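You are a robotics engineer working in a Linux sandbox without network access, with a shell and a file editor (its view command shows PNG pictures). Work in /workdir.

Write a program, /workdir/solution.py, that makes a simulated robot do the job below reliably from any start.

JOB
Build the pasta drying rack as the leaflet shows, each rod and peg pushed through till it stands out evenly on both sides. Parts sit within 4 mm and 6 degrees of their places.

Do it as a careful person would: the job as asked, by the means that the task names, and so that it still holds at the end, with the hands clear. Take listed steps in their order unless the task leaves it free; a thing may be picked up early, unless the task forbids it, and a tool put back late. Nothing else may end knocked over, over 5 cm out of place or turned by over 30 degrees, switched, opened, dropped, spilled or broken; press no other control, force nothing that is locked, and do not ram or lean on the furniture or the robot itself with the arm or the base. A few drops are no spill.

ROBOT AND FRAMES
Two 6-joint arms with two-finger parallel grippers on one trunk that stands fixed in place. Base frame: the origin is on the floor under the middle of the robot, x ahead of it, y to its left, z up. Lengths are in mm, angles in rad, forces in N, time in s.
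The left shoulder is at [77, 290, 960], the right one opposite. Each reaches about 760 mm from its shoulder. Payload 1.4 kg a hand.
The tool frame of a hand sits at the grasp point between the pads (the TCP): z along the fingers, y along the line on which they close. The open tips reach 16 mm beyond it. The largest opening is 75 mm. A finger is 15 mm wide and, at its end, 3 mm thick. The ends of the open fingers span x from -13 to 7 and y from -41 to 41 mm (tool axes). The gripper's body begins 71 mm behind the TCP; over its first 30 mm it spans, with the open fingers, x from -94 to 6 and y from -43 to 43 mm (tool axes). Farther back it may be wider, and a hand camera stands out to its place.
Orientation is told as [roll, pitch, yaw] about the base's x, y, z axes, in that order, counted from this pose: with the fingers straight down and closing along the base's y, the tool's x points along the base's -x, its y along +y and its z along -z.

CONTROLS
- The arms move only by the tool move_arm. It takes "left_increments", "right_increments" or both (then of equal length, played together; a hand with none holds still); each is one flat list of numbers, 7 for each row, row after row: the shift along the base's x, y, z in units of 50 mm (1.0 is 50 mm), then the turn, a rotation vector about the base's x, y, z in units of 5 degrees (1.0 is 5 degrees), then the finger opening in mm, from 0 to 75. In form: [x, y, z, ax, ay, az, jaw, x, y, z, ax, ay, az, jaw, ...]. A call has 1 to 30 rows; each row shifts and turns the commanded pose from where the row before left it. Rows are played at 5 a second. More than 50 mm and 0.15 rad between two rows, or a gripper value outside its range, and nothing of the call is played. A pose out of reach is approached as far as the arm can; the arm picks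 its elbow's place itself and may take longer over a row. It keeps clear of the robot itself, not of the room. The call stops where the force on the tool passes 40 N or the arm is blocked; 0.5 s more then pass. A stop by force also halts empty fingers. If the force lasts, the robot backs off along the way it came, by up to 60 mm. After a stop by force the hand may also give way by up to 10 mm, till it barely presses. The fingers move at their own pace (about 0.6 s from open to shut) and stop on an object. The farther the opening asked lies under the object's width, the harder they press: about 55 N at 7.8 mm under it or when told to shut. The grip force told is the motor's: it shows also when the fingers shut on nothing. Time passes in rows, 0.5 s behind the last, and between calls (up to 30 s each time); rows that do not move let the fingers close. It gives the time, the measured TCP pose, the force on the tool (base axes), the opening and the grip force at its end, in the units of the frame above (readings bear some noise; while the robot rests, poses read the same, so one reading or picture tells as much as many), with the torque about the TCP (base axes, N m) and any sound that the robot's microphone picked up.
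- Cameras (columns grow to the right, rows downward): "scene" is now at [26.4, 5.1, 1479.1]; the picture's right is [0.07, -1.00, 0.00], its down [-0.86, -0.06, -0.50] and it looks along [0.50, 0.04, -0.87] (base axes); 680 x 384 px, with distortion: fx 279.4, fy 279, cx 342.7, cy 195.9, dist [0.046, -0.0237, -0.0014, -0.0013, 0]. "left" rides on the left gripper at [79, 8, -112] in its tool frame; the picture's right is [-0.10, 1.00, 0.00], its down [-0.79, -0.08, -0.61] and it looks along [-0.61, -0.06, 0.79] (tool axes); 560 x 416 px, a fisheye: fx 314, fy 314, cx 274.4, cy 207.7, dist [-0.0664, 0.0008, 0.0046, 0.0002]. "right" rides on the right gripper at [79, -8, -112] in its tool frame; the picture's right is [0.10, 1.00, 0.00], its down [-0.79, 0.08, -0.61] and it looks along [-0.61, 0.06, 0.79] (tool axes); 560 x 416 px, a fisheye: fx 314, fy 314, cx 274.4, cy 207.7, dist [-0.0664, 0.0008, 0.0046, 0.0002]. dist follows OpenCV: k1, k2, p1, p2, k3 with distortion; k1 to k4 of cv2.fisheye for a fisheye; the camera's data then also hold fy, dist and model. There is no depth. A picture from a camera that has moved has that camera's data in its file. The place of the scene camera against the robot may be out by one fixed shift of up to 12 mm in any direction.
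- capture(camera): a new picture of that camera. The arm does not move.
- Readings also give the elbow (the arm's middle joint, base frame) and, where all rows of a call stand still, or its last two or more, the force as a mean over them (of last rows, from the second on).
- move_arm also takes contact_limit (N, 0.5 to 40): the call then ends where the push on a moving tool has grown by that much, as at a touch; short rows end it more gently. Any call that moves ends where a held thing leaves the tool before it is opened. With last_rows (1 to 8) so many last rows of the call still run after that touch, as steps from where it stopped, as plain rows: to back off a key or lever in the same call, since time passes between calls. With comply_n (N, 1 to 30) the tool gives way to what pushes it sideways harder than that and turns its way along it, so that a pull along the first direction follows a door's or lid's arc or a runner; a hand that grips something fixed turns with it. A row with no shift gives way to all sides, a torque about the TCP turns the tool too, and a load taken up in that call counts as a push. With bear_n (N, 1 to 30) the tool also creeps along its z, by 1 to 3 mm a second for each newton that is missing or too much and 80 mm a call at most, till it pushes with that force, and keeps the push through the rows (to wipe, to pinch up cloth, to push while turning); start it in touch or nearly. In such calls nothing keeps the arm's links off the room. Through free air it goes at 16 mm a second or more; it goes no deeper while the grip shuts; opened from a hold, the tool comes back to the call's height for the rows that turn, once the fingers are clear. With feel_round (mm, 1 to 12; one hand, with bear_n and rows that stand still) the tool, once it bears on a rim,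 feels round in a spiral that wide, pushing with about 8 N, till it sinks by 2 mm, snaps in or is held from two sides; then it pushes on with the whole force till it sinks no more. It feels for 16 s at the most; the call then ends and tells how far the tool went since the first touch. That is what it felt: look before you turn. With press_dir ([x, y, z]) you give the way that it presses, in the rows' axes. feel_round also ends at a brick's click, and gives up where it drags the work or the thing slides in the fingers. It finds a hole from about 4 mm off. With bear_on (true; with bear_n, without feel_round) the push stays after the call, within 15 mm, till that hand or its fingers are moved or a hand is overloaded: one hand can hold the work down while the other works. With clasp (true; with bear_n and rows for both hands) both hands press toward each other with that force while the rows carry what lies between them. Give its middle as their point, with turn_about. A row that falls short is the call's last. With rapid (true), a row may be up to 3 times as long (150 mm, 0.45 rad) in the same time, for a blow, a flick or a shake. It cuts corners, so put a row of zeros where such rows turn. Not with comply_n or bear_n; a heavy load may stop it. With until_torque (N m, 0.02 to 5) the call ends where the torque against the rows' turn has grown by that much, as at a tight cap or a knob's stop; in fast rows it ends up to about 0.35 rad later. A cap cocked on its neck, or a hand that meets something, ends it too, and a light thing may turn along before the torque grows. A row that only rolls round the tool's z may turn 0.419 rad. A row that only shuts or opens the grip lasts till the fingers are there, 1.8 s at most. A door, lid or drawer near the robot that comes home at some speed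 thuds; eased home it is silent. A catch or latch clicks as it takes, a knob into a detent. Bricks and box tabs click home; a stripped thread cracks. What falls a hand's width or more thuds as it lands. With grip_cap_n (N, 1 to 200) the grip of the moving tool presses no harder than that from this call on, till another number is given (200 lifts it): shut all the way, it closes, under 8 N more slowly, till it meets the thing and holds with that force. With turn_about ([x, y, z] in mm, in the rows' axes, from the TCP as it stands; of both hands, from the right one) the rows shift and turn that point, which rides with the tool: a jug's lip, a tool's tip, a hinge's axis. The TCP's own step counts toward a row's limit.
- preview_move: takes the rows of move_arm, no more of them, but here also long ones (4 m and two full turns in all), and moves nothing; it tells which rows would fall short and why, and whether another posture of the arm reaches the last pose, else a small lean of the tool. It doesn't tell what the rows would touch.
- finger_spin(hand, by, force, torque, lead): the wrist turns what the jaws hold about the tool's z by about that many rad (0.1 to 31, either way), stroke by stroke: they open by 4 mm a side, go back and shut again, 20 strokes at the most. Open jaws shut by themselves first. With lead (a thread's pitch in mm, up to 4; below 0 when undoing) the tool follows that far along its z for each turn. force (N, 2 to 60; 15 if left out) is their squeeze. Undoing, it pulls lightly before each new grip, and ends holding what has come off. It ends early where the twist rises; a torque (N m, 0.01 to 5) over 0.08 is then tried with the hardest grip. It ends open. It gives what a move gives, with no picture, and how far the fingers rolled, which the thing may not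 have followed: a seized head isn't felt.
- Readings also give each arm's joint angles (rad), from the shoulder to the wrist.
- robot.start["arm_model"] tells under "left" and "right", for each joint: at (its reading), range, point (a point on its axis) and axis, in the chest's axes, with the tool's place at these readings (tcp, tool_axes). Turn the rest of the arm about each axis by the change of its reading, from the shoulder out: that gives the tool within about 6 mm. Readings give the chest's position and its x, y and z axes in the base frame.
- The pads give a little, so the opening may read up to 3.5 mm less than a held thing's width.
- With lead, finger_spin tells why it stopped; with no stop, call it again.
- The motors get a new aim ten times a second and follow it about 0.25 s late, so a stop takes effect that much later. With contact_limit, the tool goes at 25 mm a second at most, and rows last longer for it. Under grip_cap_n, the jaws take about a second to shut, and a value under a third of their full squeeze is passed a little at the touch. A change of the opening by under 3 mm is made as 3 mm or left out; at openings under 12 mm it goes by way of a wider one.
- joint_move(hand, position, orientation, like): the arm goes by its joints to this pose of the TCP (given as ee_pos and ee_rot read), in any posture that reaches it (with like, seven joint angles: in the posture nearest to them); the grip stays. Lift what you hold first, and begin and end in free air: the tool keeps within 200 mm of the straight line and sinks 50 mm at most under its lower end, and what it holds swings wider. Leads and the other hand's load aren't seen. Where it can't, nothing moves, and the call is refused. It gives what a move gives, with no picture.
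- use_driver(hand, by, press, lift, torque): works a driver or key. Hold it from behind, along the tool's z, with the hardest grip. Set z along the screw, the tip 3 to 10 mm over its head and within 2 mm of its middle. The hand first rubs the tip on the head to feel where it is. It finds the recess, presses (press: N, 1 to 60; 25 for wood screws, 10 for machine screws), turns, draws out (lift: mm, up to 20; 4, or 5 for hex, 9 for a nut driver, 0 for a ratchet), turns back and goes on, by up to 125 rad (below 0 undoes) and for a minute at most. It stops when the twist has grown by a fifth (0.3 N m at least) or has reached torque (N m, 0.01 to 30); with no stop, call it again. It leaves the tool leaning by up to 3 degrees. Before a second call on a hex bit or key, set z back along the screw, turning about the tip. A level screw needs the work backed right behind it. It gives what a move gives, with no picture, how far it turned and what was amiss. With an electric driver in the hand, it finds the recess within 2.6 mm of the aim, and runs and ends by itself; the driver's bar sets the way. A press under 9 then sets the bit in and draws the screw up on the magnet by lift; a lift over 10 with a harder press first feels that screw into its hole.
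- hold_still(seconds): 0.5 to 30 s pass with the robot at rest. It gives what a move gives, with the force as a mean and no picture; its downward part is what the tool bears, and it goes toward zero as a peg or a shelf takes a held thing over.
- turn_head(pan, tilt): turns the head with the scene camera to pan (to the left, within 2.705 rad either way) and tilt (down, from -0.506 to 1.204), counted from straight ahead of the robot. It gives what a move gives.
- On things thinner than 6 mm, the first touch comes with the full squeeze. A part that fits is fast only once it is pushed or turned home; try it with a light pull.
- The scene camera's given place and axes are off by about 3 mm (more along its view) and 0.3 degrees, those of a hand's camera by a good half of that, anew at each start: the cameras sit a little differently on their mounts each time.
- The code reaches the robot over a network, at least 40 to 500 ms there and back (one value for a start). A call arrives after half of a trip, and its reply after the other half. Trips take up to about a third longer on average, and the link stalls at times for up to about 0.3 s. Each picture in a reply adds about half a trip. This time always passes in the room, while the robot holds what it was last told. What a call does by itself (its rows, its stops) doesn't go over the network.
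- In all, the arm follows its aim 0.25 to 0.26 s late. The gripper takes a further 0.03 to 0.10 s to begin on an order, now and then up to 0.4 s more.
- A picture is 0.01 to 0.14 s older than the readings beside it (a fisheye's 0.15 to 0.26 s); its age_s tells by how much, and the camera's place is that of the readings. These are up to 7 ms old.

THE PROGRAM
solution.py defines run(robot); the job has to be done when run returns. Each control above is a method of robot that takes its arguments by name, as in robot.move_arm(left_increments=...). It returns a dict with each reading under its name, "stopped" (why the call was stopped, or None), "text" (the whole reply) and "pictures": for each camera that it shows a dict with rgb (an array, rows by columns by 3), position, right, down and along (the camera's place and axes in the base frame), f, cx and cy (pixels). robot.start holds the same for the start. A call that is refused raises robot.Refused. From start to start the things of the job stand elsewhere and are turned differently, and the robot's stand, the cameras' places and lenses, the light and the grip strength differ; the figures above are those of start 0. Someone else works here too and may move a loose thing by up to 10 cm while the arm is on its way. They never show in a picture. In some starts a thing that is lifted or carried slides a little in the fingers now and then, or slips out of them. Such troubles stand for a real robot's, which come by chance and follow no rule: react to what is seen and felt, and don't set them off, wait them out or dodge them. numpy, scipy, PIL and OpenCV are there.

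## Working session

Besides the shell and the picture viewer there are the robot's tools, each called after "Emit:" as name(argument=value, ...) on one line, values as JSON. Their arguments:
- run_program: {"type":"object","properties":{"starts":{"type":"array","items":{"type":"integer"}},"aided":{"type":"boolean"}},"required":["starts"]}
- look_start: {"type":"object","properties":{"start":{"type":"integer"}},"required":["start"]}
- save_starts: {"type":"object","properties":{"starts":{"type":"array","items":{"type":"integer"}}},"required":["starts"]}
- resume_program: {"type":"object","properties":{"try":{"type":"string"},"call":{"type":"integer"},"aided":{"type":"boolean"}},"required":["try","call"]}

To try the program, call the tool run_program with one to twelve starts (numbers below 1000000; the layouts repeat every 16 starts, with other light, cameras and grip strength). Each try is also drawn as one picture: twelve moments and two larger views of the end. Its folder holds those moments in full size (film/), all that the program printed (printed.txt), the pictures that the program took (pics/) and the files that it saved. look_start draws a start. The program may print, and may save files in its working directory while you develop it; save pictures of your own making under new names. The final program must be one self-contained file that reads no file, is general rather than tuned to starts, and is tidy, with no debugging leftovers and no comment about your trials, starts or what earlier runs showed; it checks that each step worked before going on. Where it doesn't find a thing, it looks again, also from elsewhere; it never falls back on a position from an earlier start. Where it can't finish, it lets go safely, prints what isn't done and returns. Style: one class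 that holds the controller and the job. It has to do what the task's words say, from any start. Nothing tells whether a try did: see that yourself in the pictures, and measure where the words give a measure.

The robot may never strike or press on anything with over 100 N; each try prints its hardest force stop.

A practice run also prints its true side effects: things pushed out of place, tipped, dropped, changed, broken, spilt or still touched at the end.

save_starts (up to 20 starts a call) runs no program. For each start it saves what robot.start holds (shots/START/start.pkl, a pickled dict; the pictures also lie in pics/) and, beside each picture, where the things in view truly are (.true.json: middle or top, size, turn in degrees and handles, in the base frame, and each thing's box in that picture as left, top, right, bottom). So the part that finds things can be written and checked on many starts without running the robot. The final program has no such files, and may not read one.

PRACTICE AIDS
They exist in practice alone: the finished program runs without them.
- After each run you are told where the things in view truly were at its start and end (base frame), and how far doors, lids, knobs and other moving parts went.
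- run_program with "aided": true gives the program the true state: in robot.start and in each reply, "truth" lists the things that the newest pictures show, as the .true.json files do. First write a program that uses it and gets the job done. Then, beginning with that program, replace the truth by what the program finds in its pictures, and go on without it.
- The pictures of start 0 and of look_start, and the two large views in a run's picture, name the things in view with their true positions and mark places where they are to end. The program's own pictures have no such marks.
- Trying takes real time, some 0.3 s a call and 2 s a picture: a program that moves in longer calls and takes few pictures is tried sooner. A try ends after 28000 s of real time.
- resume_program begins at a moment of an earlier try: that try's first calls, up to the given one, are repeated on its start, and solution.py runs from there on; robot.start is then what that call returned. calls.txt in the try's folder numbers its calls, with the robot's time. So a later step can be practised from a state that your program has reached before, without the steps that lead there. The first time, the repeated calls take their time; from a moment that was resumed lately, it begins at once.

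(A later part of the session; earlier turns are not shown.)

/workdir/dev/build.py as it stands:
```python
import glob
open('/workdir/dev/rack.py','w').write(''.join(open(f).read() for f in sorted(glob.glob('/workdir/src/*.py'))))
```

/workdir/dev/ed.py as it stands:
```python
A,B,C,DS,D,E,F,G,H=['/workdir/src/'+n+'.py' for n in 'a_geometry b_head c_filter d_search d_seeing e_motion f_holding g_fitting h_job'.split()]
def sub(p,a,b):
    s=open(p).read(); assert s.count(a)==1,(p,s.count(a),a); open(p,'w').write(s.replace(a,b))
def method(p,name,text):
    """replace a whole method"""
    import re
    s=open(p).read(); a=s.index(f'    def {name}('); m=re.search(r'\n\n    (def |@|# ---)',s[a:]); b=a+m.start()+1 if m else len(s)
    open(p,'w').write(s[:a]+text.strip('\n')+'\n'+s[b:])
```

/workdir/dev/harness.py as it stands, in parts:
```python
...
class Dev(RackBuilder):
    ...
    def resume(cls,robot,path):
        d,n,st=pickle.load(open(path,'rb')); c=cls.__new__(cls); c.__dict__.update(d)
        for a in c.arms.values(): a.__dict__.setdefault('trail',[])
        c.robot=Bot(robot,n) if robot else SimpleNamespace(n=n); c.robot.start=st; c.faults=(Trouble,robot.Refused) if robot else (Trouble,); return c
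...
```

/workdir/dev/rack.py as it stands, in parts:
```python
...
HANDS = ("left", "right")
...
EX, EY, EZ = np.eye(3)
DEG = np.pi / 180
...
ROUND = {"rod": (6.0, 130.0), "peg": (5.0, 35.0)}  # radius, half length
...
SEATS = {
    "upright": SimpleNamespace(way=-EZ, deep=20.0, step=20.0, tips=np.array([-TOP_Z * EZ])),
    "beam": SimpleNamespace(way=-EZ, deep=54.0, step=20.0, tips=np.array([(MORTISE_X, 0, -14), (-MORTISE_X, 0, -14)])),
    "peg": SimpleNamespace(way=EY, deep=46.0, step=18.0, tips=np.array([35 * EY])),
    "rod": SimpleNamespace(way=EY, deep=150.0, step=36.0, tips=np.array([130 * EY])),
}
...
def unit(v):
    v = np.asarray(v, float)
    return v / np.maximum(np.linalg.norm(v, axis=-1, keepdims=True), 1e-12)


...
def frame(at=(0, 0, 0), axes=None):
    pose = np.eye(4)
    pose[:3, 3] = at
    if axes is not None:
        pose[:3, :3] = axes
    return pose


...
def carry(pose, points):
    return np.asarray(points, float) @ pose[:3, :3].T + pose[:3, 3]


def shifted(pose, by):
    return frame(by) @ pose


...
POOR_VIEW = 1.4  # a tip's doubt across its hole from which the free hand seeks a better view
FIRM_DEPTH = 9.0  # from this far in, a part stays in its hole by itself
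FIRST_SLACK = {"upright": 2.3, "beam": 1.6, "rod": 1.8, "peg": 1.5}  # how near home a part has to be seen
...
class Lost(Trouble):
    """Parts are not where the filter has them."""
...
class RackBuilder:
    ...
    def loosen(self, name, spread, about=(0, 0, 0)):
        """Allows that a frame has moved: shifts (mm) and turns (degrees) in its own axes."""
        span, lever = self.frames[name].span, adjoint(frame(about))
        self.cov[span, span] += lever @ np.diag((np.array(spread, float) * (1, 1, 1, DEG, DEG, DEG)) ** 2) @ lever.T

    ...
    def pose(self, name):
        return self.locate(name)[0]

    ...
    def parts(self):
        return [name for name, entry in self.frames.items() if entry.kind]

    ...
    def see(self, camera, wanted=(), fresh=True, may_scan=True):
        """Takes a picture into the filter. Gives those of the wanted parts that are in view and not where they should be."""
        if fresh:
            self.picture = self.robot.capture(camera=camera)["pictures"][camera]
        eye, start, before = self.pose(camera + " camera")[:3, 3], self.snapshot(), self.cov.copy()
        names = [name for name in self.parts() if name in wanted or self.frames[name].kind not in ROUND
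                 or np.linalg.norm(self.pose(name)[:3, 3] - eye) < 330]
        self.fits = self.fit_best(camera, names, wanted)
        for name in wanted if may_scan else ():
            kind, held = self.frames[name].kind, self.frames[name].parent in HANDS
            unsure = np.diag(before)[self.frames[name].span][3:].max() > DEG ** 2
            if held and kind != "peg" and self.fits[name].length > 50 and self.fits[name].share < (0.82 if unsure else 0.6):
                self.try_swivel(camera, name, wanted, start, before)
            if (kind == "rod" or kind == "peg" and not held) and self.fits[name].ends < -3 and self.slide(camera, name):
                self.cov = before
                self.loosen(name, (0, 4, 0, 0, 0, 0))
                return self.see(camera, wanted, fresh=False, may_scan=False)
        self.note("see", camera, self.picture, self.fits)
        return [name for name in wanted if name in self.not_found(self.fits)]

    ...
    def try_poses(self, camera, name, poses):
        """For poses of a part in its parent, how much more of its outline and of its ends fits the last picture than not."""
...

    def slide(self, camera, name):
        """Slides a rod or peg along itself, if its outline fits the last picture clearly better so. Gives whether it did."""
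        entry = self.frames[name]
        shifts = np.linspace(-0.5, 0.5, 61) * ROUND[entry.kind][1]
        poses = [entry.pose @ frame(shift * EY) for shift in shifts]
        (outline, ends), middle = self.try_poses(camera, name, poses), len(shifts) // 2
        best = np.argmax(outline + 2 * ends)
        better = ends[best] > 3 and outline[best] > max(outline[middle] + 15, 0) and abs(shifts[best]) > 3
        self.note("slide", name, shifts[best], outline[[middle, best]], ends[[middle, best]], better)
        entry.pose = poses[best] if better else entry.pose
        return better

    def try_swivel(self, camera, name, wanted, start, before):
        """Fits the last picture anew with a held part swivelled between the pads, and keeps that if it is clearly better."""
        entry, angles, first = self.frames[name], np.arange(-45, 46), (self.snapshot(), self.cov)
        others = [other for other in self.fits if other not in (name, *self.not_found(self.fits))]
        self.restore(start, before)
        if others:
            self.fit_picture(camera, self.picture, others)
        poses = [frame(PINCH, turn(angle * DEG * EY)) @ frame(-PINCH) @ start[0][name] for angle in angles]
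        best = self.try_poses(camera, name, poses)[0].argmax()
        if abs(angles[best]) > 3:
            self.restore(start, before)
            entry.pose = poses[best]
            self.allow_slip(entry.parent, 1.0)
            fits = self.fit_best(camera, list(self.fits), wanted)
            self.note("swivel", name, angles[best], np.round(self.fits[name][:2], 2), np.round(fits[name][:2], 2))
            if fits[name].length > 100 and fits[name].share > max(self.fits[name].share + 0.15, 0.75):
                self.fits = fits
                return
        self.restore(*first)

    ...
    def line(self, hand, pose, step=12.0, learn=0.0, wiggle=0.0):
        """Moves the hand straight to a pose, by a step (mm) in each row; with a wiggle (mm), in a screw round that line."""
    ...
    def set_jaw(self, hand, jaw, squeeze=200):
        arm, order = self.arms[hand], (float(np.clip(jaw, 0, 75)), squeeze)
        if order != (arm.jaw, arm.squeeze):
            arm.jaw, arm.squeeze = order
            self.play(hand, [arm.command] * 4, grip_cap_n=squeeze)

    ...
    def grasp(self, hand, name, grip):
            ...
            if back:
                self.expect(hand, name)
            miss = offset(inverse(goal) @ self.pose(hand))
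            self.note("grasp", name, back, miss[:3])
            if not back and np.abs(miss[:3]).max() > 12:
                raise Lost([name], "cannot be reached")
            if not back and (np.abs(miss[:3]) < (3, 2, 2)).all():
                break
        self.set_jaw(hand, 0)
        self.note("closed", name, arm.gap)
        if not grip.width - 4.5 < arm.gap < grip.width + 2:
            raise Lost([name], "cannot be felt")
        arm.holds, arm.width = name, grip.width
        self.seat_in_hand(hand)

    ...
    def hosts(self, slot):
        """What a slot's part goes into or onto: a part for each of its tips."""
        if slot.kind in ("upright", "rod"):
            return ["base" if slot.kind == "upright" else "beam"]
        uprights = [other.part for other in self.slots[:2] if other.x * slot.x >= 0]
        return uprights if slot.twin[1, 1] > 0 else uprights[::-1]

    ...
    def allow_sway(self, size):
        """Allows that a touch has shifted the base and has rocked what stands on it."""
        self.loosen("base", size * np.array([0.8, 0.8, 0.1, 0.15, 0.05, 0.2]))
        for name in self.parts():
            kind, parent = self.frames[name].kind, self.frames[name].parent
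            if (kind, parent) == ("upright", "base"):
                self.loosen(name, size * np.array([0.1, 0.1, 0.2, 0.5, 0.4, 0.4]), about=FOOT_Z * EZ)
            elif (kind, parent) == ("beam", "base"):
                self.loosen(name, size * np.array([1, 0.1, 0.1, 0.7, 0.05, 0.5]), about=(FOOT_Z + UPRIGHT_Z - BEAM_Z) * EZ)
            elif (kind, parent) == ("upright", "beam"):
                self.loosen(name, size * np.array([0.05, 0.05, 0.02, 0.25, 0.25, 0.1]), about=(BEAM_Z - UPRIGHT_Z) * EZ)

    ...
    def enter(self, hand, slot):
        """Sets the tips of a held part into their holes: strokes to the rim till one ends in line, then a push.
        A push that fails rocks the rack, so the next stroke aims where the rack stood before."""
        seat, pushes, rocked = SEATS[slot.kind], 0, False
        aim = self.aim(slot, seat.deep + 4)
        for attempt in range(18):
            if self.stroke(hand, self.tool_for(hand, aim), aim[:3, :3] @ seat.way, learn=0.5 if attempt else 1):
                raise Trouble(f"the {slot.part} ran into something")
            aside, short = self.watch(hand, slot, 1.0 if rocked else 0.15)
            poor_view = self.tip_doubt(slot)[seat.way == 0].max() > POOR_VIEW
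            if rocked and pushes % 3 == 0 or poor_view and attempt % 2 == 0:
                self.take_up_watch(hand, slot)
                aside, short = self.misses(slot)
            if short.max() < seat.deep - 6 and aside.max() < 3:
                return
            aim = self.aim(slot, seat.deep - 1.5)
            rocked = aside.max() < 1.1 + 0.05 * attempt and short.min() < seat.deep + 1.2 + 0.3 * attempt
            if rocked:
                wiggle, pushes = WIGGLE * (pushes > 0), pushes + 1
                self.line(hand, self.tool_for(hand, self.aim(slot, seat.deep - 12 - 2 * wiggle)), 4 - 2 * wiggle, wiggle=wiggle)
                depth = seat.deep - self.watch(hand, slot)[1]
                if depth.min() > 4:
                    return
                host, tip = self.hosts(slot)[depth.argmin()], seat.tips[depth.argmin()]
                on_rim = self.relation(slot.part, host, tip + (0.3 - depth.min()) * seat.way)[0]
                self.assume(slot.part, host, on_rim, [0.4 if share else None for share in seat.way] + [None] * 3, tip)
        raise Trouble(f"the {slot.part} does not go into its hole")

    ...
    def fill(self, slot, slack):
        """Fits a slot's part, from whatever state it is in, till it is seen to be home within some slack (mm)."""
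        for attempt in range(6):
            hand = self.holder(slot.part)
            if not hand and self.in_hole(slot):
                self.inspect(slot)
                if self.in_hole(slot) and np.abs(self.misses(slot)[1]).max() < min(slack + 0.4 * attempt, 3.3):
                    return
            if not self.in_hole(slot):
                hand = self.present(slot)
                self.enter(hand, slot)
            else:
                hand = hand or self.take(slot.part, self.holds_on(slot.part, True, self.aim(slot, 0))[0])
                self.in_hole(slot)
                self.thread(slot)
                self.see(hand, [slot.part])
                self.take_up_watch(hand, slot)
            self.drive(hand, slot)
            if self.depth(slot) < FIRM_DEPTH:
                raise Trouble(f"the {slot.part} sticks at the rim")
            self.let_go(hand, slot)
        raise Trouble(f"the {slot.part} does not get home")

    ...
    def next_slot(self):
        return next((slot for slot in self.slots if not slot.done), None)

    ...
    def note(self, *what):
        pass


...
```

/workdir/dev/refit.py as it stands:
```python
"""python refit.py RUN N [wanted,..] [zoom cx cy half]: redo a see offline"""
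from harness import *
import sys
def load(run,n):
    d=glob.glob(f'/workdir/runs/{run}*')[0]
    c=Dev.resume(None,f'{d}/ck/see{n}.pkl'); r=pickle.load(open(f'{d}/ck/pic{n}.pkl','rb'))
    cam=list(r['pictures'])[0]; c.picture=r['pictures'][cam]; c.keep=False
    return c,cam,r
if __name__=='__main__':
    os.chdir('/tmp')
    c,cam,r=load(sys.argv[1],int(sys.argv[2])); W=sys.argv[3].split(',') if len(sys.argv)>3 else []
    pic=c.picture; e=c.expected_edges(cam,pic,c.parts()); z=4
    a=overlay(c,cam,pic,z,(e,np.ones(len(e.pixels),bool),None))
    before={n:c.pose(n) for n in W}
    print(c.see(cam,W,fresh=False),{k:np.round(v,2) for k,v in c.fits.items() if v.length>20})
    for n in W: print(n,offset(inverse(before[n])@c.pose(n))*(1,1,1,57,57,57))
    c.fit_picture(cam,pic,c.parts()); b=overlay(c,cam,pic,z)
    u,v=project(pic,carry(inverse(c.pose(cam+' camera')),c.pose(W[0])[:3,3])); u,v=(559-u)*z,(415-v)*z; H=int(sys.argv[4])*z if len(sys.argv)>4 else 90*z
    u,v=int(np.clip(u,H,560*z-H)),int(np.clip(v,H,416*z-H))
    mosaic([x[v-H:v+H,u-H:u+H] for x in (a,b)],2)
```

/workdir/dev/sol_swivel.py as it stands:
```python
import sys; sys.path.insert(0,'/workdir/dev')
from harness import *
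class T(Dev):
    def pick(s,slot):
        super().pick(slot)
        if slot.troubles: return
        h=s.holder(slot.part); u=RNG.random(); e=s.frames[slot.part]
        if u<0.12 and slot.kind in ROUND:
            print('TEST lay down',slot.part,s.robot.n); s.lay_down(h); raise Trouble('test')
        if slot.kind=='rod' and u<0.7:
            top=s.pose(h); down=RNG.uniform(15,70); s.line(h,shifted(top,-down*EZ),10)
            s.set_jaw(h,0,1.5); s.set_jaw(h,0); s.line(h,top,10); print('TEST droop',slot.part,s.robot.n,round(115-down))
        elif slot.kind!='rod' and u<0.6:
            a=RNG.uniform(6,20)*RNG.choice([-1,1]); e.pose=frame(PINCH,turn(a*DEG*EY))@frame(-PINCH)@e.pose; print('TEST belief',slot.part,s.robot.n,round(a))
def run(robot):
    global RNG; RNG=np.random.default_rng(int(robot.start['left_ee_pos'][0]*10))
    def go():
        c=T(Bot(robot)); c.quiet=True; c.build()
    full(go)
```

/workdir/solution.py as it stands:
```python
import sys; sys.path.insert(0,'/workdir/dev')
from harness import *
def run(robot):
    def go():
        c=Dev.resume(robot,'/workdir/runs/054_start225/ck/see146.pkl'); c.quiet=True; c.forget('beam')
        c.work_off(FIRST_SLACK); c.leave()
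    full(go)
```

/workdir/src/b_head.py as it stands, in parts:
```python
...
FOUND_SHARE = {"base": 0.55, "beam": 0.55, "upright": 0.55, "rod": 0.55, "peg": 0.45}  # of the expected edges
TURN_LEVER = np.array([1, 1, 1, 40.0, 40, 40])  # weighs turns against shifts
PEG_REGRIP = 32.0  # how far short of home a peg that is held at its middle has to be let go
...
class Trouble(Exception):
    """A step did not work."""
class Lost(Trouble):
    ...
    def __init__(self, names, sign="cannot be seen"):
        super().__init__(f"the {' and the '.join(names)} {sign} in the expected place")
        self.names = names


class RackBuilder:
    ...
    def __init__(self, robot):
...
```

```bash
cd /workdir/dev; export OMP_NUM_THREADS=1 OPENBLAS_NUM_THREADS=1; python - <<'E'
from ed import *
sub(D,'''            kind, held = self.frames[name].kind, self.frames[name].parent in HANDS
            unsure = np.diag(before)[self.frames[name].span][3:].max() > DEG ** 2
            if held and kind != "peg" and self.fits[name].length > 50 and self.fits[name].share < (0.82 if unsure else 0.6):
                self.try_swivel(camera, name, wanted, start, before)
''','''            kind, parent = self.frames[name].kind, self.frames[name].parent
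            held, unsure = parent in HANDS, np.diag(before)[self.frames[name].span][3:].max() > DEG ** 2
            poor = self.fits[name].length > 50 and self.fits[name].share < (0.82 if unsure and kind != "peg" else 0.6)
            if held and poor and (kind, parent) != ("peg", camera):
                self.try_swivel(camera, name, wanted, start, before)
''')
sub(D,'''            if fits[name].length > 100 and fits[name].share > max(self.fits[name].share + 0.15, 0.75):
''','''            share, length = (0.5, 50) if entry.kind == "peg" else (0.75, 100)
            if fits[name].length > length and fits[name].share > max(self.fits[name].share + 0.15, share):
''')
sub(G,'''        aim = self.aim(slot, seat.deep + 4)
        for attempt in range(18):
''','''        aim, foot = self.aim(slot, seat.deep + 4), carry(self.pose("base"), slot.x * EX)
        for attempt in range(18):
''')
sub(G,'''                return
            aim = self.aim(slot, seat.deep - 1.5)
''','''                return
            if np.linalg.norm(carry(self.pose("base"), slot.x * EX) - foot) > MOST_SHOVE:
                raise Lost([slot.part], "shoves the rack, so it is not")
            aim = self.aim(slot, seat.deep - 1.5)
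''')
sub(B,'''FIRM_DEPTH =''','''MOST_SHOVE = 11.0  # of the base, while a part seeks its hole
FIRM_DEPTH =''')
E
python build.py; grep -n "class Lost" -A8 rack.py; grep -n "Lost(" rack.py
```

```text
518:class Lost(Trouble):
519-    """Parts are not where the filter has them."""
520-
521-    def __init__(self, names, sign="cannot be seen"):
522-        super().__init__(f"the {' and the '.join(names)} {sign} in the expected place")
523-        self.names = names
524-
525-
526-class RackBuilder:
518:class Lost(Trouble):
1108:            raise Lost([name])
1111:            raise Lost(["base"])
1196:            raise Lost(lost)
1469:        raise Lost([name], "cannot be taken")
1508:                raise Lost([name], "cannot be reached")
1514:            raise Lost([name], "cannot be felt")
1675:            raise Lost(lost[0])
1772:                raise Lost([slot.part], "shoves the rack, so it is not")
1837:        raise Trouble(f"cannot see how far the {name} has gone in") if seen else Lost([name])
```

```bash
cd /workdir/dev; cp sol_swivel.py ../solution.py
```

```text
(no output)
```

Emit:
run_program(starts=[226,228,231,232,233,234])

```text
start 226: the program ran to its end; ended at 1261 s after 484 calls; force stops 0; side effects: none; picture: runs/056_start226/film.png
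truly, at the start (base frame, mm): rack base middle [409.0, -81.0, 751.0], turned 94.0 degrees; top beam middle [435.0, 73.0, 754.0], turned -93.0 degrees; upright middle [387.0, 165.0, 751.0], turned 6.0 degrees; locking peg middle [527.0, -302.0, 761.0], turned -86.0 degrees; upright middle [376.0, 271.0, 751.0], turned 8.0 degrees; locking peg middle [567.0, -300.0, 761.0], turned -86.0 degrees; drying rod middle [282.0, -412.0, 762.0], turned -89.0 degrees; drying rod middle [320.0, -411.0, 762.0], turned -89.0 degrees; drying rod middle [358.0, -411.0, 762.0], turned -89.0 degrees; drying rod middle [396.0, -410.0, 762.0], turned -89.0 degrees; drying rod middle [434.0, -409.0, 762.0], turned -89.0 degrees; rod rest middle [358.0, -411.0, 751.0], turned -89.0 degrees
truly, at the end (base frame, mm): rack base middle [495.0, -481.0, 772.0], turned -177.0 degrees; top beam middle [435.0, 73.0, 754.0], turned -93.0 degrees; upright middle [436.0, -51.0, 758.0], turned 61.0 degrees; locking peg middle [527.0, -302.0, 761.0], turned -86.0 degrees; upright middle [248.0, -26.0, 751.0], turned 81.0 degrees; locking peg middle [567.0, -300.0, 761.0], turned -86.0 degrees; drying rod middle [354.0, -613.0, 762.0], turned -49.0 degrees; drying rod middle [433.0, -645.0, 762.0], turned -60.0 degrees; drying rod middle [447.0, -601.0, 762.0], turned -49.0 degrees; drying rod middle [456.0, -552.0, 762.0], turned -49.0 degrees; drying rod middle [461.0, -489.0, 760.0], turned -38.0 degrees; rod rest middle [414.0, -564.0, 751.0], turned -49.0 degrees; peg rest middle [547.0, -301.0, 750.0], turned -86.0 degrees
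TEST belief upright 0 29 13
Trouble: the upright 0 sticks at the rim.
Trouble: the upright 0 sticks at the rim.
Trouble: the upright 0 sticks at the rim.
Trouble: the base cannot be seen in the expected place.
Trouble: cannot find: base.
Trouble: cannot find: base.
Trouble: cannot find: base.
Trouble: the base cannot be seen in the expected place.
Trouble: the base cannot be seen in the expected place.
Giving up.
Not done, or not confirmed: the upright at 112 mm along the base, the upright at -112 mm along the base, the beam at 0 mm along the base, the peg at 112 mm along the base, the peg at -112 mm along the
real 778 s

start 228: the program ran to its end; ended at 1616 s after 782 calls; force stops 1, the hardest at 40 N; side effects: none; picture: runs/056_start228/film.png
truly, at the start (base frame, mm): rack base middle [479.0, 59.0, 751.0], turned -78.0 degrees; top beam middle [591.0, 211.0, 754.0], turned -96.0 degrees; upright middle [563.0, 310.0, 751.0], turned -4.0 degrees; locking peg middle [638.0, -107.0, 761.0], turned -87.0 degrees; upright middle [455.0, 428.0, 751.0], turned -1.0 degrees; locking peg middle [678.0, -105.0, 761.0], turned -87.0 degrees; drying rod middle [387.0, -254.0, 762.0], turned -98.0 degrees; drying rod middle [424.0, -259.0, 762.0], turned -98.0 degrees; drying rod middle [462.0, -265.0, 762.0], turned -98.0 degrees; drying rod middle [499.0, -270.0, 762.0], turned -98.0 degrees; drying rod middle [537.0, -275.0, 762.0], turned -98.0 degrees; rod rest middle [462.0, -265.0, 751.0], turned -98.0 degrees
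truly, at the end (base frame, mm): rack base middle [476.0, 53.0, 751.0], turned -75.0 degrees; top beam middle [476.0, 53.0, 946.0], turned -75.0 degrees; upright middle [368.0, 23.0, 864.0], turned -75.0 degrees; locking peg middle [584.0, 82.0, 966.0], turned -75.0 degrees; upright middle [584.0, 82.0, 864.0], turned -75.0 degrees; locking peg middle [368.0, 24.0, 966.0], turned -72.0 degrees; drying rod middle [549.0, 73.0, 945.0], turned -75.0 degrees; drying rod middle [513.0, 63.0, 945.0], turned -75.0 degrees; drying rod middle [477.0, 53.0, 945.0], turned -75.0 degrees; drying rod middle [403.0, 32.0, 946.0], turned -75.0 degrees; drying rod middle [440.0, 43.0, 945.0], turned -75.0 degrees; rod rest middle [461.0, -264.0, 751.0], turned -98.0 degrees
TEST belief upright 0 29 19
Trouble: the fingers ran into something at the upright 0.
TEST belief beam 124 16
TEST belief peg 0 178 -7
TEST belief peg 1 248 10
Trouble: the peg 1 shoves the rack, so it is not in the expected place.
TEST droop rod 1 476 94
TEST droop rod 4 532 97
TEST lay down rod 2 638
Trouble: test.
[704] STOPPED move_arm stopped in row 8 (right hand): the force on the tool passed its limit at 40 N (the readings are from after the stop); the commanded pose is now the measured one
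Trouble: the fingers ran into something at the rod 2.
The rack is built.
real 1158 s

start 231: the program ran to its end; ended at 1496 s after 667 calls; force stops 0; side effects: none; picture: runs/056_start231/film.png
truly, at the start (base frame, mm): rack base middle [507.0, -36.0, 751.0], turned 77.0 degrees; top beam middle [448.0, 150.0, 754.0], turned -98.0 degrees; upright middle [388.0, 225.0, 751.0], turned 2.0 degrees; locking peg middle [603.0, -208.0, 761.0], turned -127.0 degrees; upright middle [448.0, 381.0, 751.0], turned 36.0 degrees; locking peg middle [635.0, -233.0, 761.0], turned -127.0 degrees; drying rod middle [329.0, -322.0, 762.0], turned -77.0 degrees; drying rod middle [366.0, -314.0, 762.0], turned -77.0 degrees; drying rod middle [403.0, -305.0, 762.0], turned -77.0 degrees; drying rod middle [440.0, -297.0, 762.0], turned -77.0 degrees; drying rod middle [477.0, -288.0, 762.0], turned -77.0 degrees; rod rest middle [403.0, -305.0, 751.0], turned -77.0 degrees; peg rest middle [619.0, -221.0, 750.0], turned -127.0 degrees
truly, at the end (base frame, mm): rack base middle [507.0, -36.0, 751.0], turned 77.0 degrees; top beam middle [507.0, -36.0, 946.0], turned -103.0 degrees; upright middle [616.0, -61.0, 864.0], turned -103.0 degrees; locking peg middle [617.0, -61.0, 966.0], turned -104.0 degrees; upright middle [398.0, -11.0, 864.0], turned -103.0 degrees; locking peg middle [398.0, -11.0, 966.0], turned -104.0 degrees; drying rod middle [582.0, -53.0, 945.0], turned -103.0 degrees; drying rod middle [433.0, -18.0, 945.0], turned -103.0 degrees; drying rod middle [508.0, -36.0, 945.0], turned -103.0 degrees; drying rod middle [545.0, -44.0, 945.0], turned 77.0 degrees; drying rod middle [471.0, -27.0, 946.0], turned 77.0 degrees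; rod rest middle [402.0, -305.0, 751.0], turned -77.0 degrees
Trouble: the upright 1 cannot be seen in the expected place.
TEST belief upright 0 90 -20
TEST belief beam 125 -9
TEST belief peg 0 182 17
Trouble: the peg 0 cannot be seen in the expected place.
TEST belief peg 1 272 15
TEST lay down rod 4 394
Trouble: test.
TEST droop rod 3 472 74
[592] STOPPED move_arm stopped in row 8 (left hand): the held thing left the tool; the commanded pose is now the measured one
Trouble: the rod 4 slipped out of the fingers.
The rack is built.
real 1016 s

start 232: the program ran to its end; ended at 1480 s after 682 calls; force stops 0; side effects: none; picture: runs/056_start232/film.png
truly, at the start (base frame, mm): rack base middle [546.0, -106.0, 751.0], turned -98.0 degrees; top beam middle [532.0, 42.0, 754.0], turned -89.0 degrees; upright middle [591.0, 138.0, 751.0], turned -8.0 degrees; locking peg middle [660.0, -319.0, 761.0], turned -90.0 degrees; upright middle [566.0, 251.0, 751.0], turned -12.0 degrees; locking peg middle [700.0, -319.0, 761.0], turned -90.0 degrees; drying rod middle [373.0, -391.0, 762.0], turned -100.0 degrees; drying rod middle [410.0, -398.0, 762.0], turned -100.0 degrees; drying rod middle [448.0, -404.0, 762.0], turned -100.0 degrees; drying rod middle [485.0, -411.0, 762.0], turned -100.0 degrees; drying rod middle [522.0, -418.0, 762.0], turned -100.0 degrees; rod rest middle [448.0, -404.0, 751.0], turned -100.0 degrees
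truly, at the end (base frame, mm): rack base middle [547.0, -105.0, 751.0], turned -98.0 degrees; top beam middle [547.0, -105.0, 946.0], turned -98.0 degrees; upright middle [436.0, -89.0, 864.0], turned -98.0 degrees; locking peg middle [658.0, -119.0, 966.0], turned -98.0 degrees; upright middle [658.0, -121.0, 864.0], turned -98.0 degrees; locking peg middle [436.0, -88.0, 966.0], turned -98.0 degrees; drying rod middle [622.0, -116.0, 945.0], turned -98.0 degrees; drying rod middle [584.0, -111.0, 945.0], turned -98.0 degrees; drying rod middle [548.0, -105.0, 945.0], turned -98.0 degrees; drying rod middle [509.0, -99.0, 945.0], turned -98.0 degrees; drying rod middle [472.0, -95.0, 945.0], turned -98.0 degrees; rod rest middle [448.0, -404.0, 751.0], turned -100.0 degrees
TEST belief upright 0 29 -10
TEST belief upright 1 90 -20
TEST belief peg 0 179 -9
TEST droop rod 1 396 67
TEST droop rod 4 451 75
TEST droop rod 3 552 89
TEST droop rod 0 613 66
The rack is built.
real 1013 s

start 233: the program ran to its end; ended at 1508 s after 675 calls; force stops 0; side effects: none; picture: runs/056_start233/film.png
truly, at the start (base frame, mm): rack base middle [560.0, -60.0, 751.0], turned 85.0 degrees; top beam middle [577.0, 130.0, 754.0], turned -97.0 degrees; upright middle [558.0, 218.0, 751.0], turned 1.0 degrees; locking peg middle [702.0, -270.0, 761.0], turned -88.0 degrees; upright middle [536.0, 325.0, 751.0], turned 15.0 degrees; locking peg middle [742.0, -268.0, 761.0], turned -88.0 degrees; drying rod middle [436.0, -357.0, 762.0], turned -90.0 degrees; drying rod middle [474.0, -357.0, 762.0], turned -90.0 degrees; drying rod middle [512.0, -357.0, 762.0], turned -90.0 degrees; drying rod middle [550.0, -357.0, 762.0], turned -90.0 degrees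; drying rod middle [588.0, -358.0, 762.0], turned -90.0 degrees; rod rest middle [512.0, -357.0, 751.0], turned -90.0 degrees
truly, at the end (base frame, mm): rack base middle [560.0, -60.0, 751.0], turned 85.0 degrees; top beam middle [560.0, -60.0, 946.0], turned -95.0 degrees; upright middle [448.0, -51.0, 864.0], turned -95.0 degrees; locking peg middle [449.0, -49.0, 966.0], turned -95.0 degrees; upright middle [671.0, -69.0, 864.0], turned -95.0 degrees; locking peg middle [671.0, -69.0, 966.0], turned -96.0 degrees; drying rod middle [636.0, -64.0, 945.0], turned -95.0 degrees; drying rod middle [598.0, -62.0, 945.0], turned -95.0 degrees; drying rod middle [560.0, -60.0, 945.0], turned -95.0 degrees; drying rod middle [522.0, -58.0, 945.0], turned -95.0 degrees; drying rod middle [484.0, -53.0, 946.0], turned -95.0 degrees; rod rest middle [509.0, -357.0, 751.0], turned -91.0 degrees
TEST belief upright 0 86 -9
Trouble: the peg 0 cannot be reached in the expected place.
TEST belief peg 0 280 -9
TEST droop rod 1 390 58
TEST droop rod 3 448 64
TEST droop rod 0 505 46
Trouble: the rod 4 cannot be seen in the expected place.
TEST droop rod 2 611 76
The rack is built.
real 1014 s

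start 234: the program ran to its end; ended at 1394 s after 662 calls; force stops 0; side effects: none; picture: runs/056_start234/film.png
truly, at the start (base frame, mm): rack base middle [550.0, -123.0, 751.0], turned 86.0 degrees; top beam middle [542.0, 11.0, 754.0], turned -86.0 degrees; upright middle [513.0, 102.0, 751.0], turned 14.0 degrees; locking peg middle [622.0, -337.0, 761.0], turned -94.0 degrees; upright middle [562.0, 245.0, 751.0], turned -7.0 degrees; locking peg middle [662.0, -340.0, 761.0], turned -94.0 degrees; drying rod middle [401.0, -367.0, 762.0], turned -90.0 degrees; drying rod middle [439.0, -367.0, 762.0], turned -90.0 degrees; drying rod middle [477.0, -367.0, 762.0], turned -90.0 degrees; drying rod middle [515.0, -366.0, 762.0], turned -90.0 degrees; drying rod middle [553.0, -366.0, 762.0], turned -90.0 degrees; rod rest middle [477.0, -367.0, 751.0], turned -90.0 degrees
truly, at the end (base frame, mm): rack base middle [550.0, -123.0, 751.0], turned 86.0 degrees; top beam middle [551.0, -123.0, 946.0], turned -94.0 degrees; upright middle [662.0, -131.0, 864.0], turned -94.0 degrees; locking peg middle [663.0, -130.0, 966.0], turned -94.0 degrees; upright middle [439.0, -115.0, 864.0], turned -94.0 degrees; locking peg middle [439.0, -114.0, 966.0], turned -94.0 degrees; drying rod middle [626.0, -127.0, 945.0], turned -94.0 degrees; drying rod middle [589.0, -126.0, 945.0], turned -95.0 degrees; drying rod middle [550.0, -123.0, 945.0], turned -94.0 degrees; drying rod middle [513.0, -120.0, 945.0], turned -94.0 degrees; drying rod middle [475.0, -116.0, 945.0], turned -94.0 degrees; rod rest middle [479.0, -367.0, 751.0], turned -89.0 degrees
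TEST belief upright 1 29 16
TEST belief upright 0 78 -8
TEST droop rod 2 325 62
TEST lay down rod 3 378
Trouble: test.
TEST droop rod 4 451 85
TEST droop rod 1 506 96
TEST lay down rod 0 552
Trouble: test.
Trouble: the rod 0 cannot be felt in the expected place.
The rack is built.
real 932 s
```

```bash
cd /workdir; grep -v "spots\|hints" runs/056_start226/log.txt | head -110 | cut -c1-170
```

```text
[20] tip upright 0 [ 242.52 -348.47  -10.81] [ 70.49 -67.39 -67.33] [0.57 0.46 0.58]
[26] grasp upright 0 25 [ 2.99 -0.74  0.58]
[27] grasp upright 0 0 [ 0.51  0.16 -0.56]
[28] closed upright 0 35.6
TEST belief upright 0 29 13
[34] swivel upright 0 44 [  0.71 449.98] [0. 0.]
[36] see right bae:0.95/1004 bem:0.99/565 up0:0.69/476
[36] grasp upright 0 25 [-1.31 -0.24 -0.3 ]
[37] grasp upright 0 0 [ 1.49 -0.12 -0.48]
[38] closed upright 0 35.6
[48] see left bae:0.99/1225 up0:0.65/371
[48] sight ['upright 0', 'base'] [] [0.44 0.46 0.89]
[50] sight ['upright 0', 'base'] [] [0.47 0.37 0.62]
[52] see left bae:0.98/1270 up0:0.64/560
[52] sight ['upright 0', 'base'] [] [0.53 0.36 0.55]
[54] see left bae:0.99/1210 up0:0.66/501
[55] tip upright 0 [ 0.61 -0.46  3.56] [ 0.12 -0.41 -0.25] [0.25 0.21 0.55]
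[57] see left bae:0.98/1233 up0:0.69/465
[58] tip upright 0 [ 0.32 -1.02 11.63] [-1.4  -0.27 -0.  ] [0.24 0.19 0.48]
[61] tip upright 0 [ 1.24 -0.91 -6.66] [ 0.71 -0.18  0.18] [0.3  0.22 0.52]
[64] tip upright 0 [ 0.49 -0.46 -6.07] [-2.44 -0.24 -0.14] [0.24 0.23 0.64]
[64] drive -4.0 0.0 13.928240627006389 [0. 0. 0.]
[66] see left bae:0.98/1164 up0:0.68/442
[67] tip upright 0 [ 0.4  -0.34 -5.43] [-1.68 -0.28  0.02] [0.23 0.23 0.76]
[69] see left bae:0.97/1171 up0:0.68/440
[70] tip upright 0 [ 0.32 -0.41 -5.86] [-2.49 -0.25 -0.29] [0.23 0.22 0.59]
[70] drive -4.0 0.0 14.14207655614949 [0. 0. 0.]
[73] tip upright 0 [ 0.14 -0.37 -5.59] [-1.48 -0.1   0.02] [0.23 0.22 0.79]
[76] tip upright 0 [ 0.37 -0.37 -6.03] [-2.51 -0.19 -0.11] [0.22 0.22 0.81]
[76] drive -4.0 0.0 13.969719673431001 [0. 0. 0.]
[79] tip upright 0 [ 0.03 -0.27 -5.61] [-1.68 -0.1  -0.03] [0.22 0.22 0.83]
Trouble: the upright 0 sticks at the rim.
[82] tip upright 0 [ 2.1   1.3  14.28] [-1.28  0.27  0.39] [0.81 0.76 1.1 ]
[87] sight ['upright 0', 'base'] [] [0.4  0.37 0.44]
[90] tip upright 0 [-2.45 -4.25 13.05] [-0.4   1.24  0.65] [0.17 0.21 0.33]
[93] tip upright 0 [-0.33 -0.93 10.95] [-1.89 -0.23  0.04] [0.19 0.19 0.32]
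[96] tip upright 0 [ 1.   -1.01 -7.82] [ 0.62 -0.75  0.25] [0.26 0.21 0.42]
[99] tip upright 0 [ 0.43 -0.34 -7.6 ] [-2.46 -0.58  0.21] [0.23 0.22 0.57]
[99] drive -4.0 0.0 12.398921673615348 [0. 0. 0.]
[102] tip upright 0 [ 0.2  -0.19 -6.97] [-1.8  -0.23  0.09] [0.25 0.23 0.76]
[105] tip upright 0 [ 0.13 -0.22 -7.9 ] [-2.29 -0.69  0.11] [0.23 0.22 0.61]
[105] drive -4.0 0.0 12.098128200619499 [0. 0. 0.]
[108] tip upright 0 [-0.03 -0.18 -7.37] [-1.65 -0.36  0.13] [0.22 0.21 0.8 ]
[111] tip upright 0 [ 0.12 -0.22 -8.15] [-2.19 -0.63  0.06] [0.22 0.21 0.52]
[111] drive -4.0 0.0 11.848412777573841 [0. 0. 0.]
[114] tip upright 0 [-0.06 -0.16 -7.62] [-1.25 -0.33  0.02] [0.22 0.21 0.75]
Trouble: the upright 0 sticks at the rim.
[117] tip upright 0 [1.06 2.19 7.76] [ 0.13 -0.6  -0.21] [2.37 1.47 2.08]
[122] sight ['upright 0', 'base'] [] [0.45 0.39 0.54]
[124] sight ['upright 0', 'base'] [] [0.55 0.33 0.52]
[126] sight ['upright 0', 'base'] [] [0.3  0.29 0.47]
[129] tip upright 0 [-5.34  0.81 11.36] [ 0.15  0.75 -0.26] [0.17 0.25 0.38]
[132] tip upright 0 [ 1.28 -0.33 -4.97] [-0.45  0.28  0.19] [0.2  0.26 0.38]
[135] tip upright 0 [ 5.8  -0.7  -6.76] [ 0.38 -1.32  0.07] [0.23 0.26 0.36]
[138] tip upright 0 [ 4.69 -0.99 -5.13] [ 0.19 -1.19  0.44] [0.26 0.25 0.34]
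[141] tip upright 0 [-4.46 -2.7  12.07] [-1.84  1.6   0.04] [0.24 0.24 0.35]
[144] tip upright 0 [-0.59 -1.36 10.07] [-1.89 -0.39  0.01] [0.2  0.24 0.33]
[147] tip upright 0 [ 0.62 -0.68 -8.83] [ 0.83 -0.11  0.14] [0.23 0.26 0.34]
[150] tip upright 0 [ 0.31 -0.5  -8.66] [-2.2   0.06 -0.11] [0.21 0.27 0.4 ]
[150] drive -4.0 0.0 11.336617605629328 [0. 0. 0.]
[153] tip upright 0 [ 0.23 -0.32 -8.34] [-0.88  0.15  0.04] [0.2  0.28 0.51]
[156] tip upright 0 [ 0.19 -0.4  -8.68] [-2.46 -0.13 -0.15] [0.2  0.27 0.44]
[156] drive -4.0 0.0 11.31636707613194 [0. 0. 0.]
[159] tip upright 0 [ 0.14 -0.12 -8.13] [-1.32 -0.13 -0.11] [0.2  0.27 0.54]
[162] tip upright 0 [ 0.04 -0.24 -8.72] [-2.33 -0.07 -0.2 ] [0.2  0.27 0.44]
[162] drive -4.0 0.0 11.27850070359905 [0. 0. 0.]
[165] tip upright 0 [ 0.04 -0.05 -8.52] [-1.22  0.25  0.  ] [0.2  0.27 0.42]
Trouble: the upright 0 sticks at the rim.
[179] tip upright 1 [ 244.25 -241.87  -10.26] [ 68.41 -69.38 -69.35] [0.18 0.44 0.29]
[181] see left bae:0.00/661 bem:0.98/810 up1:0.97/552
Trouble: the base cannot be seen in the expected place.
[186] see right bae:0.53/846 ro0:0.09/182 ro4:0.32/62 pe0:0.66/118
[188] see right ro0:0.10/445 ro4:0.49/82 pe0:0.71/132 pe1:0.53/123
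[189] see right ro0:0.09/429 ro4:0.47/83 pe0:0.77/132 pe1:0.47/123
[195] see right ro1:0.01/248 ro2:0.07/485 ro3:0.04/478
[197] see right bae:0.51/905 ro0:0.10/190 ro4:0.46/73 pe0:0.77/113
[199] see right bem:1.00/507 up0:0.63/420 up1:0.97/457
[212] see right bem:1.00/428 pe0:0.67/156 pe1:0.77/145
[224] see right bae:0.51/899 ro0:0.07/200 ro4:0.26/63 pe0:0.78/116
[226] see right ro0:0.11/356 ro4:0.31/77 pe0:0.79/131 pe1:0.74/123
[227] see right ro0:0.10/346 ro4:0.49/83 pe1:0.77/122
[233] see right ro1:0.04/223 ro2:0.08/485 ro3:0.03/460
[235] see right bae:0.46/888 ro0:0.05/182 ro4:0.41/71
[237] see right bem:1.00/497 up0:0.67/452 up1:0.96/460
[248] see right pe1:0.67/133
[250] see right bem:0.99/445 pe0:0.69/156 pe1:0.69/144
Trouble: cannot find: base.
[262] see right bae:0.51/916 ro0:0.10/190 ro4:0.41/86 pe0:0.75/118
[264] see right ro0:0.11/462 ro4:0.32/89 pe0:0.73/131
[265] see right ro0:0.09/424 ro4:0.34/95 pe0:0.76/131
[271] see right ro1:0.03/249 ro2:0.07/486 ro3:0.02/480
[273] see right bae:0.50/737 ro0:0.06/148 pe0:0.71/117
[275] see right bem:1.00/492 up0:0.66/451 up1:0.97/460
[286] see right pe1:0.69/134
[300] see right bae:0.49/908 ro0:0.08/185 ro4:0.38/83 pe0:0.73/118
[302] see right ro0:0.12/419 ro4:0.51/101 pe0:0.68/131 pe1:0.79/123
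[303] see right ro0:0.09/408 ro4:0.34/107 pe0:0.71/131
[309] see right ro1:0.03/256 ro2:0.07/485 ro3:0.01/471 ro4:0.68/466
[311] see right bae:0.53/840 ro0:0.10/181 ro4:0.75/83 pe0:0.74/114
[313] see right bem:1.00/505 up0:0.63/442 up1:0.97/459
Trouble: cannot find: base.
[338] see right bae:0.54/845 ro0:0.06/177 ro4:0.60/104 pe0:0.78/118
[340] see right ro0:0.10/395 ro4:0.65/119 pe0:0.73/131
[341] see right ro0:0.08/404 ro4:0.66/125 pe0:0.71/131
[347] see right ro1:0.00/251 ro2:0.06/483 ro3:0.04/477 ro4:0.69/458
[349] see right bae:0.53/846 ro0:0.10/147 ro4:0.75/81 pe0:0.75/118
[351] see right bem:0.99/504 up0:0.64/431 up1:0.96/459
[362] see right pe1:0.65/132
[376] see right bae:0.50/852 ro0:0.08/181 ro4:0.65/99 pe0:0.78/118
[378] see right ro0:0.07/455 ro4:0.68/123 pe0:0.68/130 pe1:0.79/122
```

View /workdir/runs/056_start226/film.png

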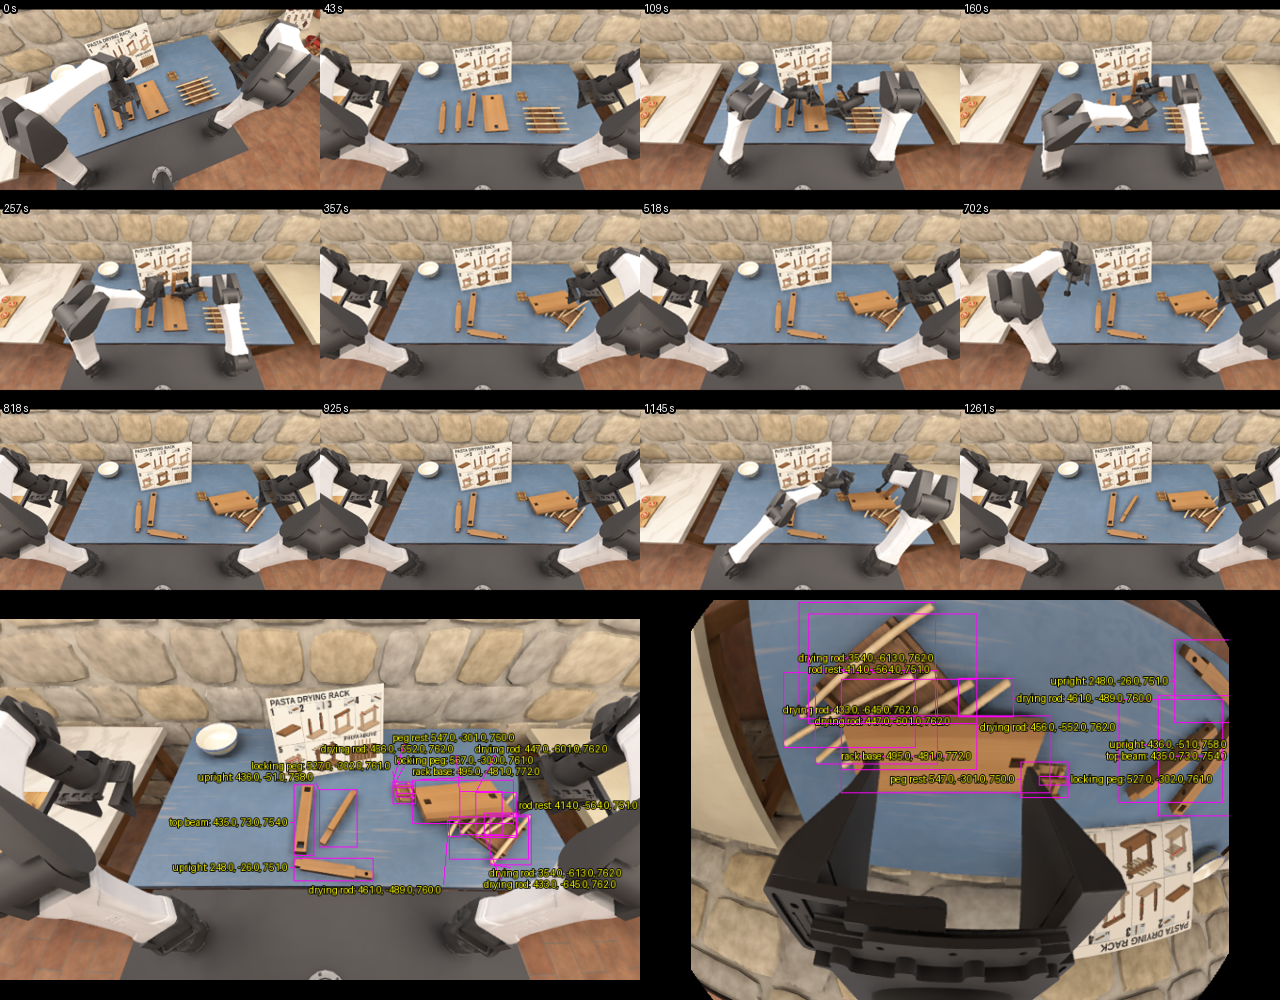

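```bash
cd /workdir/dev; export OMP_NUM_THREADS=1 OPENBLAS_NUM_THREADS=1; python - <<'E'
from ed import *
sub(D,'''            if (kind == "rod" or kind == "peg" and not held) and self.fits[name].ends < -3 and self.slide(camera, name):
                self.cov = before
                self.loosen(name, (0, 4, 0, 0, 0, 0))
''','''            fit = self.fits[name]
            slid = fit.ends < -3 and (kind == "rod" or not held) if kind in ROUND else held and fit.length > 50 and fit.share < 0.85
            if slid and self.slide(camera, name):
                self.cov = before
                self.loosen(name, np.r_[4 * unit(SLIDE[kind]), 0, 0, 0])
''')
method(D,'slide','''
    def slide(self, camera, name):
        """Slides a part along itself, if its outline fits the last picture clearly better so. Gives whether it did."""
        entry = self.frames[name]
        shifts = np.linspace(-1, 1, 61)[:, None] * SLIDE[entry.kind]
        poses = [entry.pose @ frame(shift) for shift in shifts]
        (outline, ends), middle = self.try_poses(camera, name, poses), len(shifts) // 2
        best = np.argmax(outline + 2 * ends)
        gain = outline[best] - outline[middle]
        clear = ends[best] > 3 and gain > 15 if entry.kind in ROUND else gain > 40
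        better = clear and outline[best] > 0 and np.linalg.norm(shifts[best]) > 3
        self.note("slide", name, shifts[best].sum(), outline[[middle, best]], ends[[middle, best]], better)
        entry.pose = poses[best] if better else entry.pose
        return better
''')
sub(B,'''TURN_LEVER =''','''SLIDE = {"upright": 30 * EZ, "beam": 30 * EX, "rod": 65 * EY, "peg": 17.5 * EY}  # how far a part is sought along itself
TURN_LEVER =''')
sub(B,'''    def __init__(self, names, sign="cannot be seen"):
        super().__init__(f"the {' and the '.join(names)} {sign} in the expected place")
''','''    def __init__(self, names, sign="cannot be seen in the expected place"):
        super().__init__(f"the {' and the '.join(names)} {sign}")
''')
sub(G,'"shoves the rack, so it is not")','"shoves the rack")')
sub(G,'''raise Trouble(f"the {slot.part} does not go into its hole")''','''raise Lost([slot.part], "does not go into its hole")''')
sub(G,'''raise Trouble(f"the {slot.part} sticks at the rim")''','''raise Lost([slot.part], "sticks at the rim")''')
sub(F,'"cannot be felt")','"cannot be felt between the fingers")')
sub(H,'''                self.set_jaw(hand, 0)
                self.line(hand, shifted(self.pose(hand), -30 * self.pose(slot.part)[:3, :3] @ SEATS[slot.kind].way), 6)
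''','''                way = self.pose(slot.part)[:3, :3] @ SEATS[slot.kind].way
                self.set_jaw(hand, 0)
                self.line(hand, shifted(self.pose(hand), -(40 + depth) * way), 6)
''')
E
python build.py; cat > t72.py <<'E'
"""lengthwise scan of held uprights/beams on recorded sees: t72.py RUNS"""
from refit import *
import re
os.chdir('/tmp'); count=0
for d in sorted(sum([glob.glob(f'/workdir/runs/{a}*') for a in sys.argv[1:]],[])):
    run=os.path.basename(d); N=int(re.findall(r'\[(\d+)\] DONE beam',open(d+'/log.txt').read()+'[100] DONE beam')[0])
    for n in range(20,N):
        try: c=Dev.resume(None,f'{d}/ck/see{n}.pkl')
        except Exception: continue
        held=[p for p in c.parts() if c.frames[p].parent in HANDS]
        if not held: continue
        try: c,cam,r=load(run,n)
        except Exception: continue
        notes=[]; c.note=lambda *w:notes.append(w)
        slot=c.next_slot(); W=[held[0]]+(c.hosts(slot) if slot and slot.part==held[0] and cam!=c.frames[held[0]].parent else [])
        c.see(cam,W,fresh=False); count+=1
        for w in notes:
            if w[0]=='slide' and abs(w[2])>3: print(run[:3],run[-3:],n,'own' if cam==c.frames[held[0]].parent else 'other',w[1],round(w[2]),w[3].round(),w[5],'now %.2f/%.0f'%c.fits[held[0]][:2],flush=True)
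print(count)
E
timeout 570 python t72.py 056_start226 052
```

```text
052 212 76 own upright 1 27 [267. 339.] True now 1.00/353
052 214 51 own upright 1 27 [296. 302.] False now 0.84/501
052 214 97 other upright 0 -4 [337. 353.] False now 0.85/567
052 218 44 own upright 0 28 [260. 316.] True now 0.84/421
052 218 55 own upright 0 23 [238. 318.] True now 0.87/410
052 218 58 own upright 0 22 [170. 236.] True now 0.82/420
052 218 61 own upright 0 24 [190. 245.] True now 0.82/421
052 218 64 own upright 0 29 [199. 295.] True now 0.86/431
052 218 67 own upright 0 28 [195. 250.] True now 0.84/421
052 218 70 own upright 0 27 [165. 220.] True now 0.76/410
052 218 99 own upright 1 24 [249. 303.] True now 0.82/424
052 218 113 own upright 1 20 [261. 315.] True now 0.93/446
052 220 97 own upright 1 26 [277. 321.] True now 0.97/373
052 223 107 own upright 0 27 [202. 234.] False now 0.83/461
056 226 34 other upright 0 -23 [220. 296.] True now 0.72/467
056 226 36 other upright 0 -19 [177. 322.] True now 0.71/476
056 226 48 other upright 0 -14 [ 22. 208.] True now 0.86/407
056 226 50 other upright 0 -13 [230. 531.] True now 0.90/784
056 226 52 other upright 0 -13 [ 54. 300.] True now 0.91/540
056 226 54 other upright 0 -14 [ 82. 287.] True now 0.88/477
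056 226 57 other upright 0 -12 [ 84. 291.] True now 0.92/487
056 226 60 other upright 0 -14 [112. 307.] True now 0.90/475
056 226 63 other upright 0 -12 [136. 278.] True now 0.93/408
056 226 66 other upright 0 -14 [ 82. 269.] True now 0.92/429
056 226 69 other upright 0 -13 [118. 251.] True now 0.90/428
056 226 72 other upright 0 -14 [112. 294.] True now 0.91/461
056 226 75 other upright 0 -12 [122. 289.] True now 0.92/459
056 226 78 other upright 0 -14 [114. 330.] True now 0.93/466
056 226 87 other upright 0 -13 [306. 592.] True now 0.93/858
056 226 89 other upright 0 -12 [385. 634.] True now 0.93/867
056 226 92 other upright 0 -12 [321. 578.] True now 0.90/898
056 226 95 other upright 0 -11 [325. 612.] True now 0.92/860
056 226 98 other upright 0 -11 [323. 609.] True now 0.92/876
585
```

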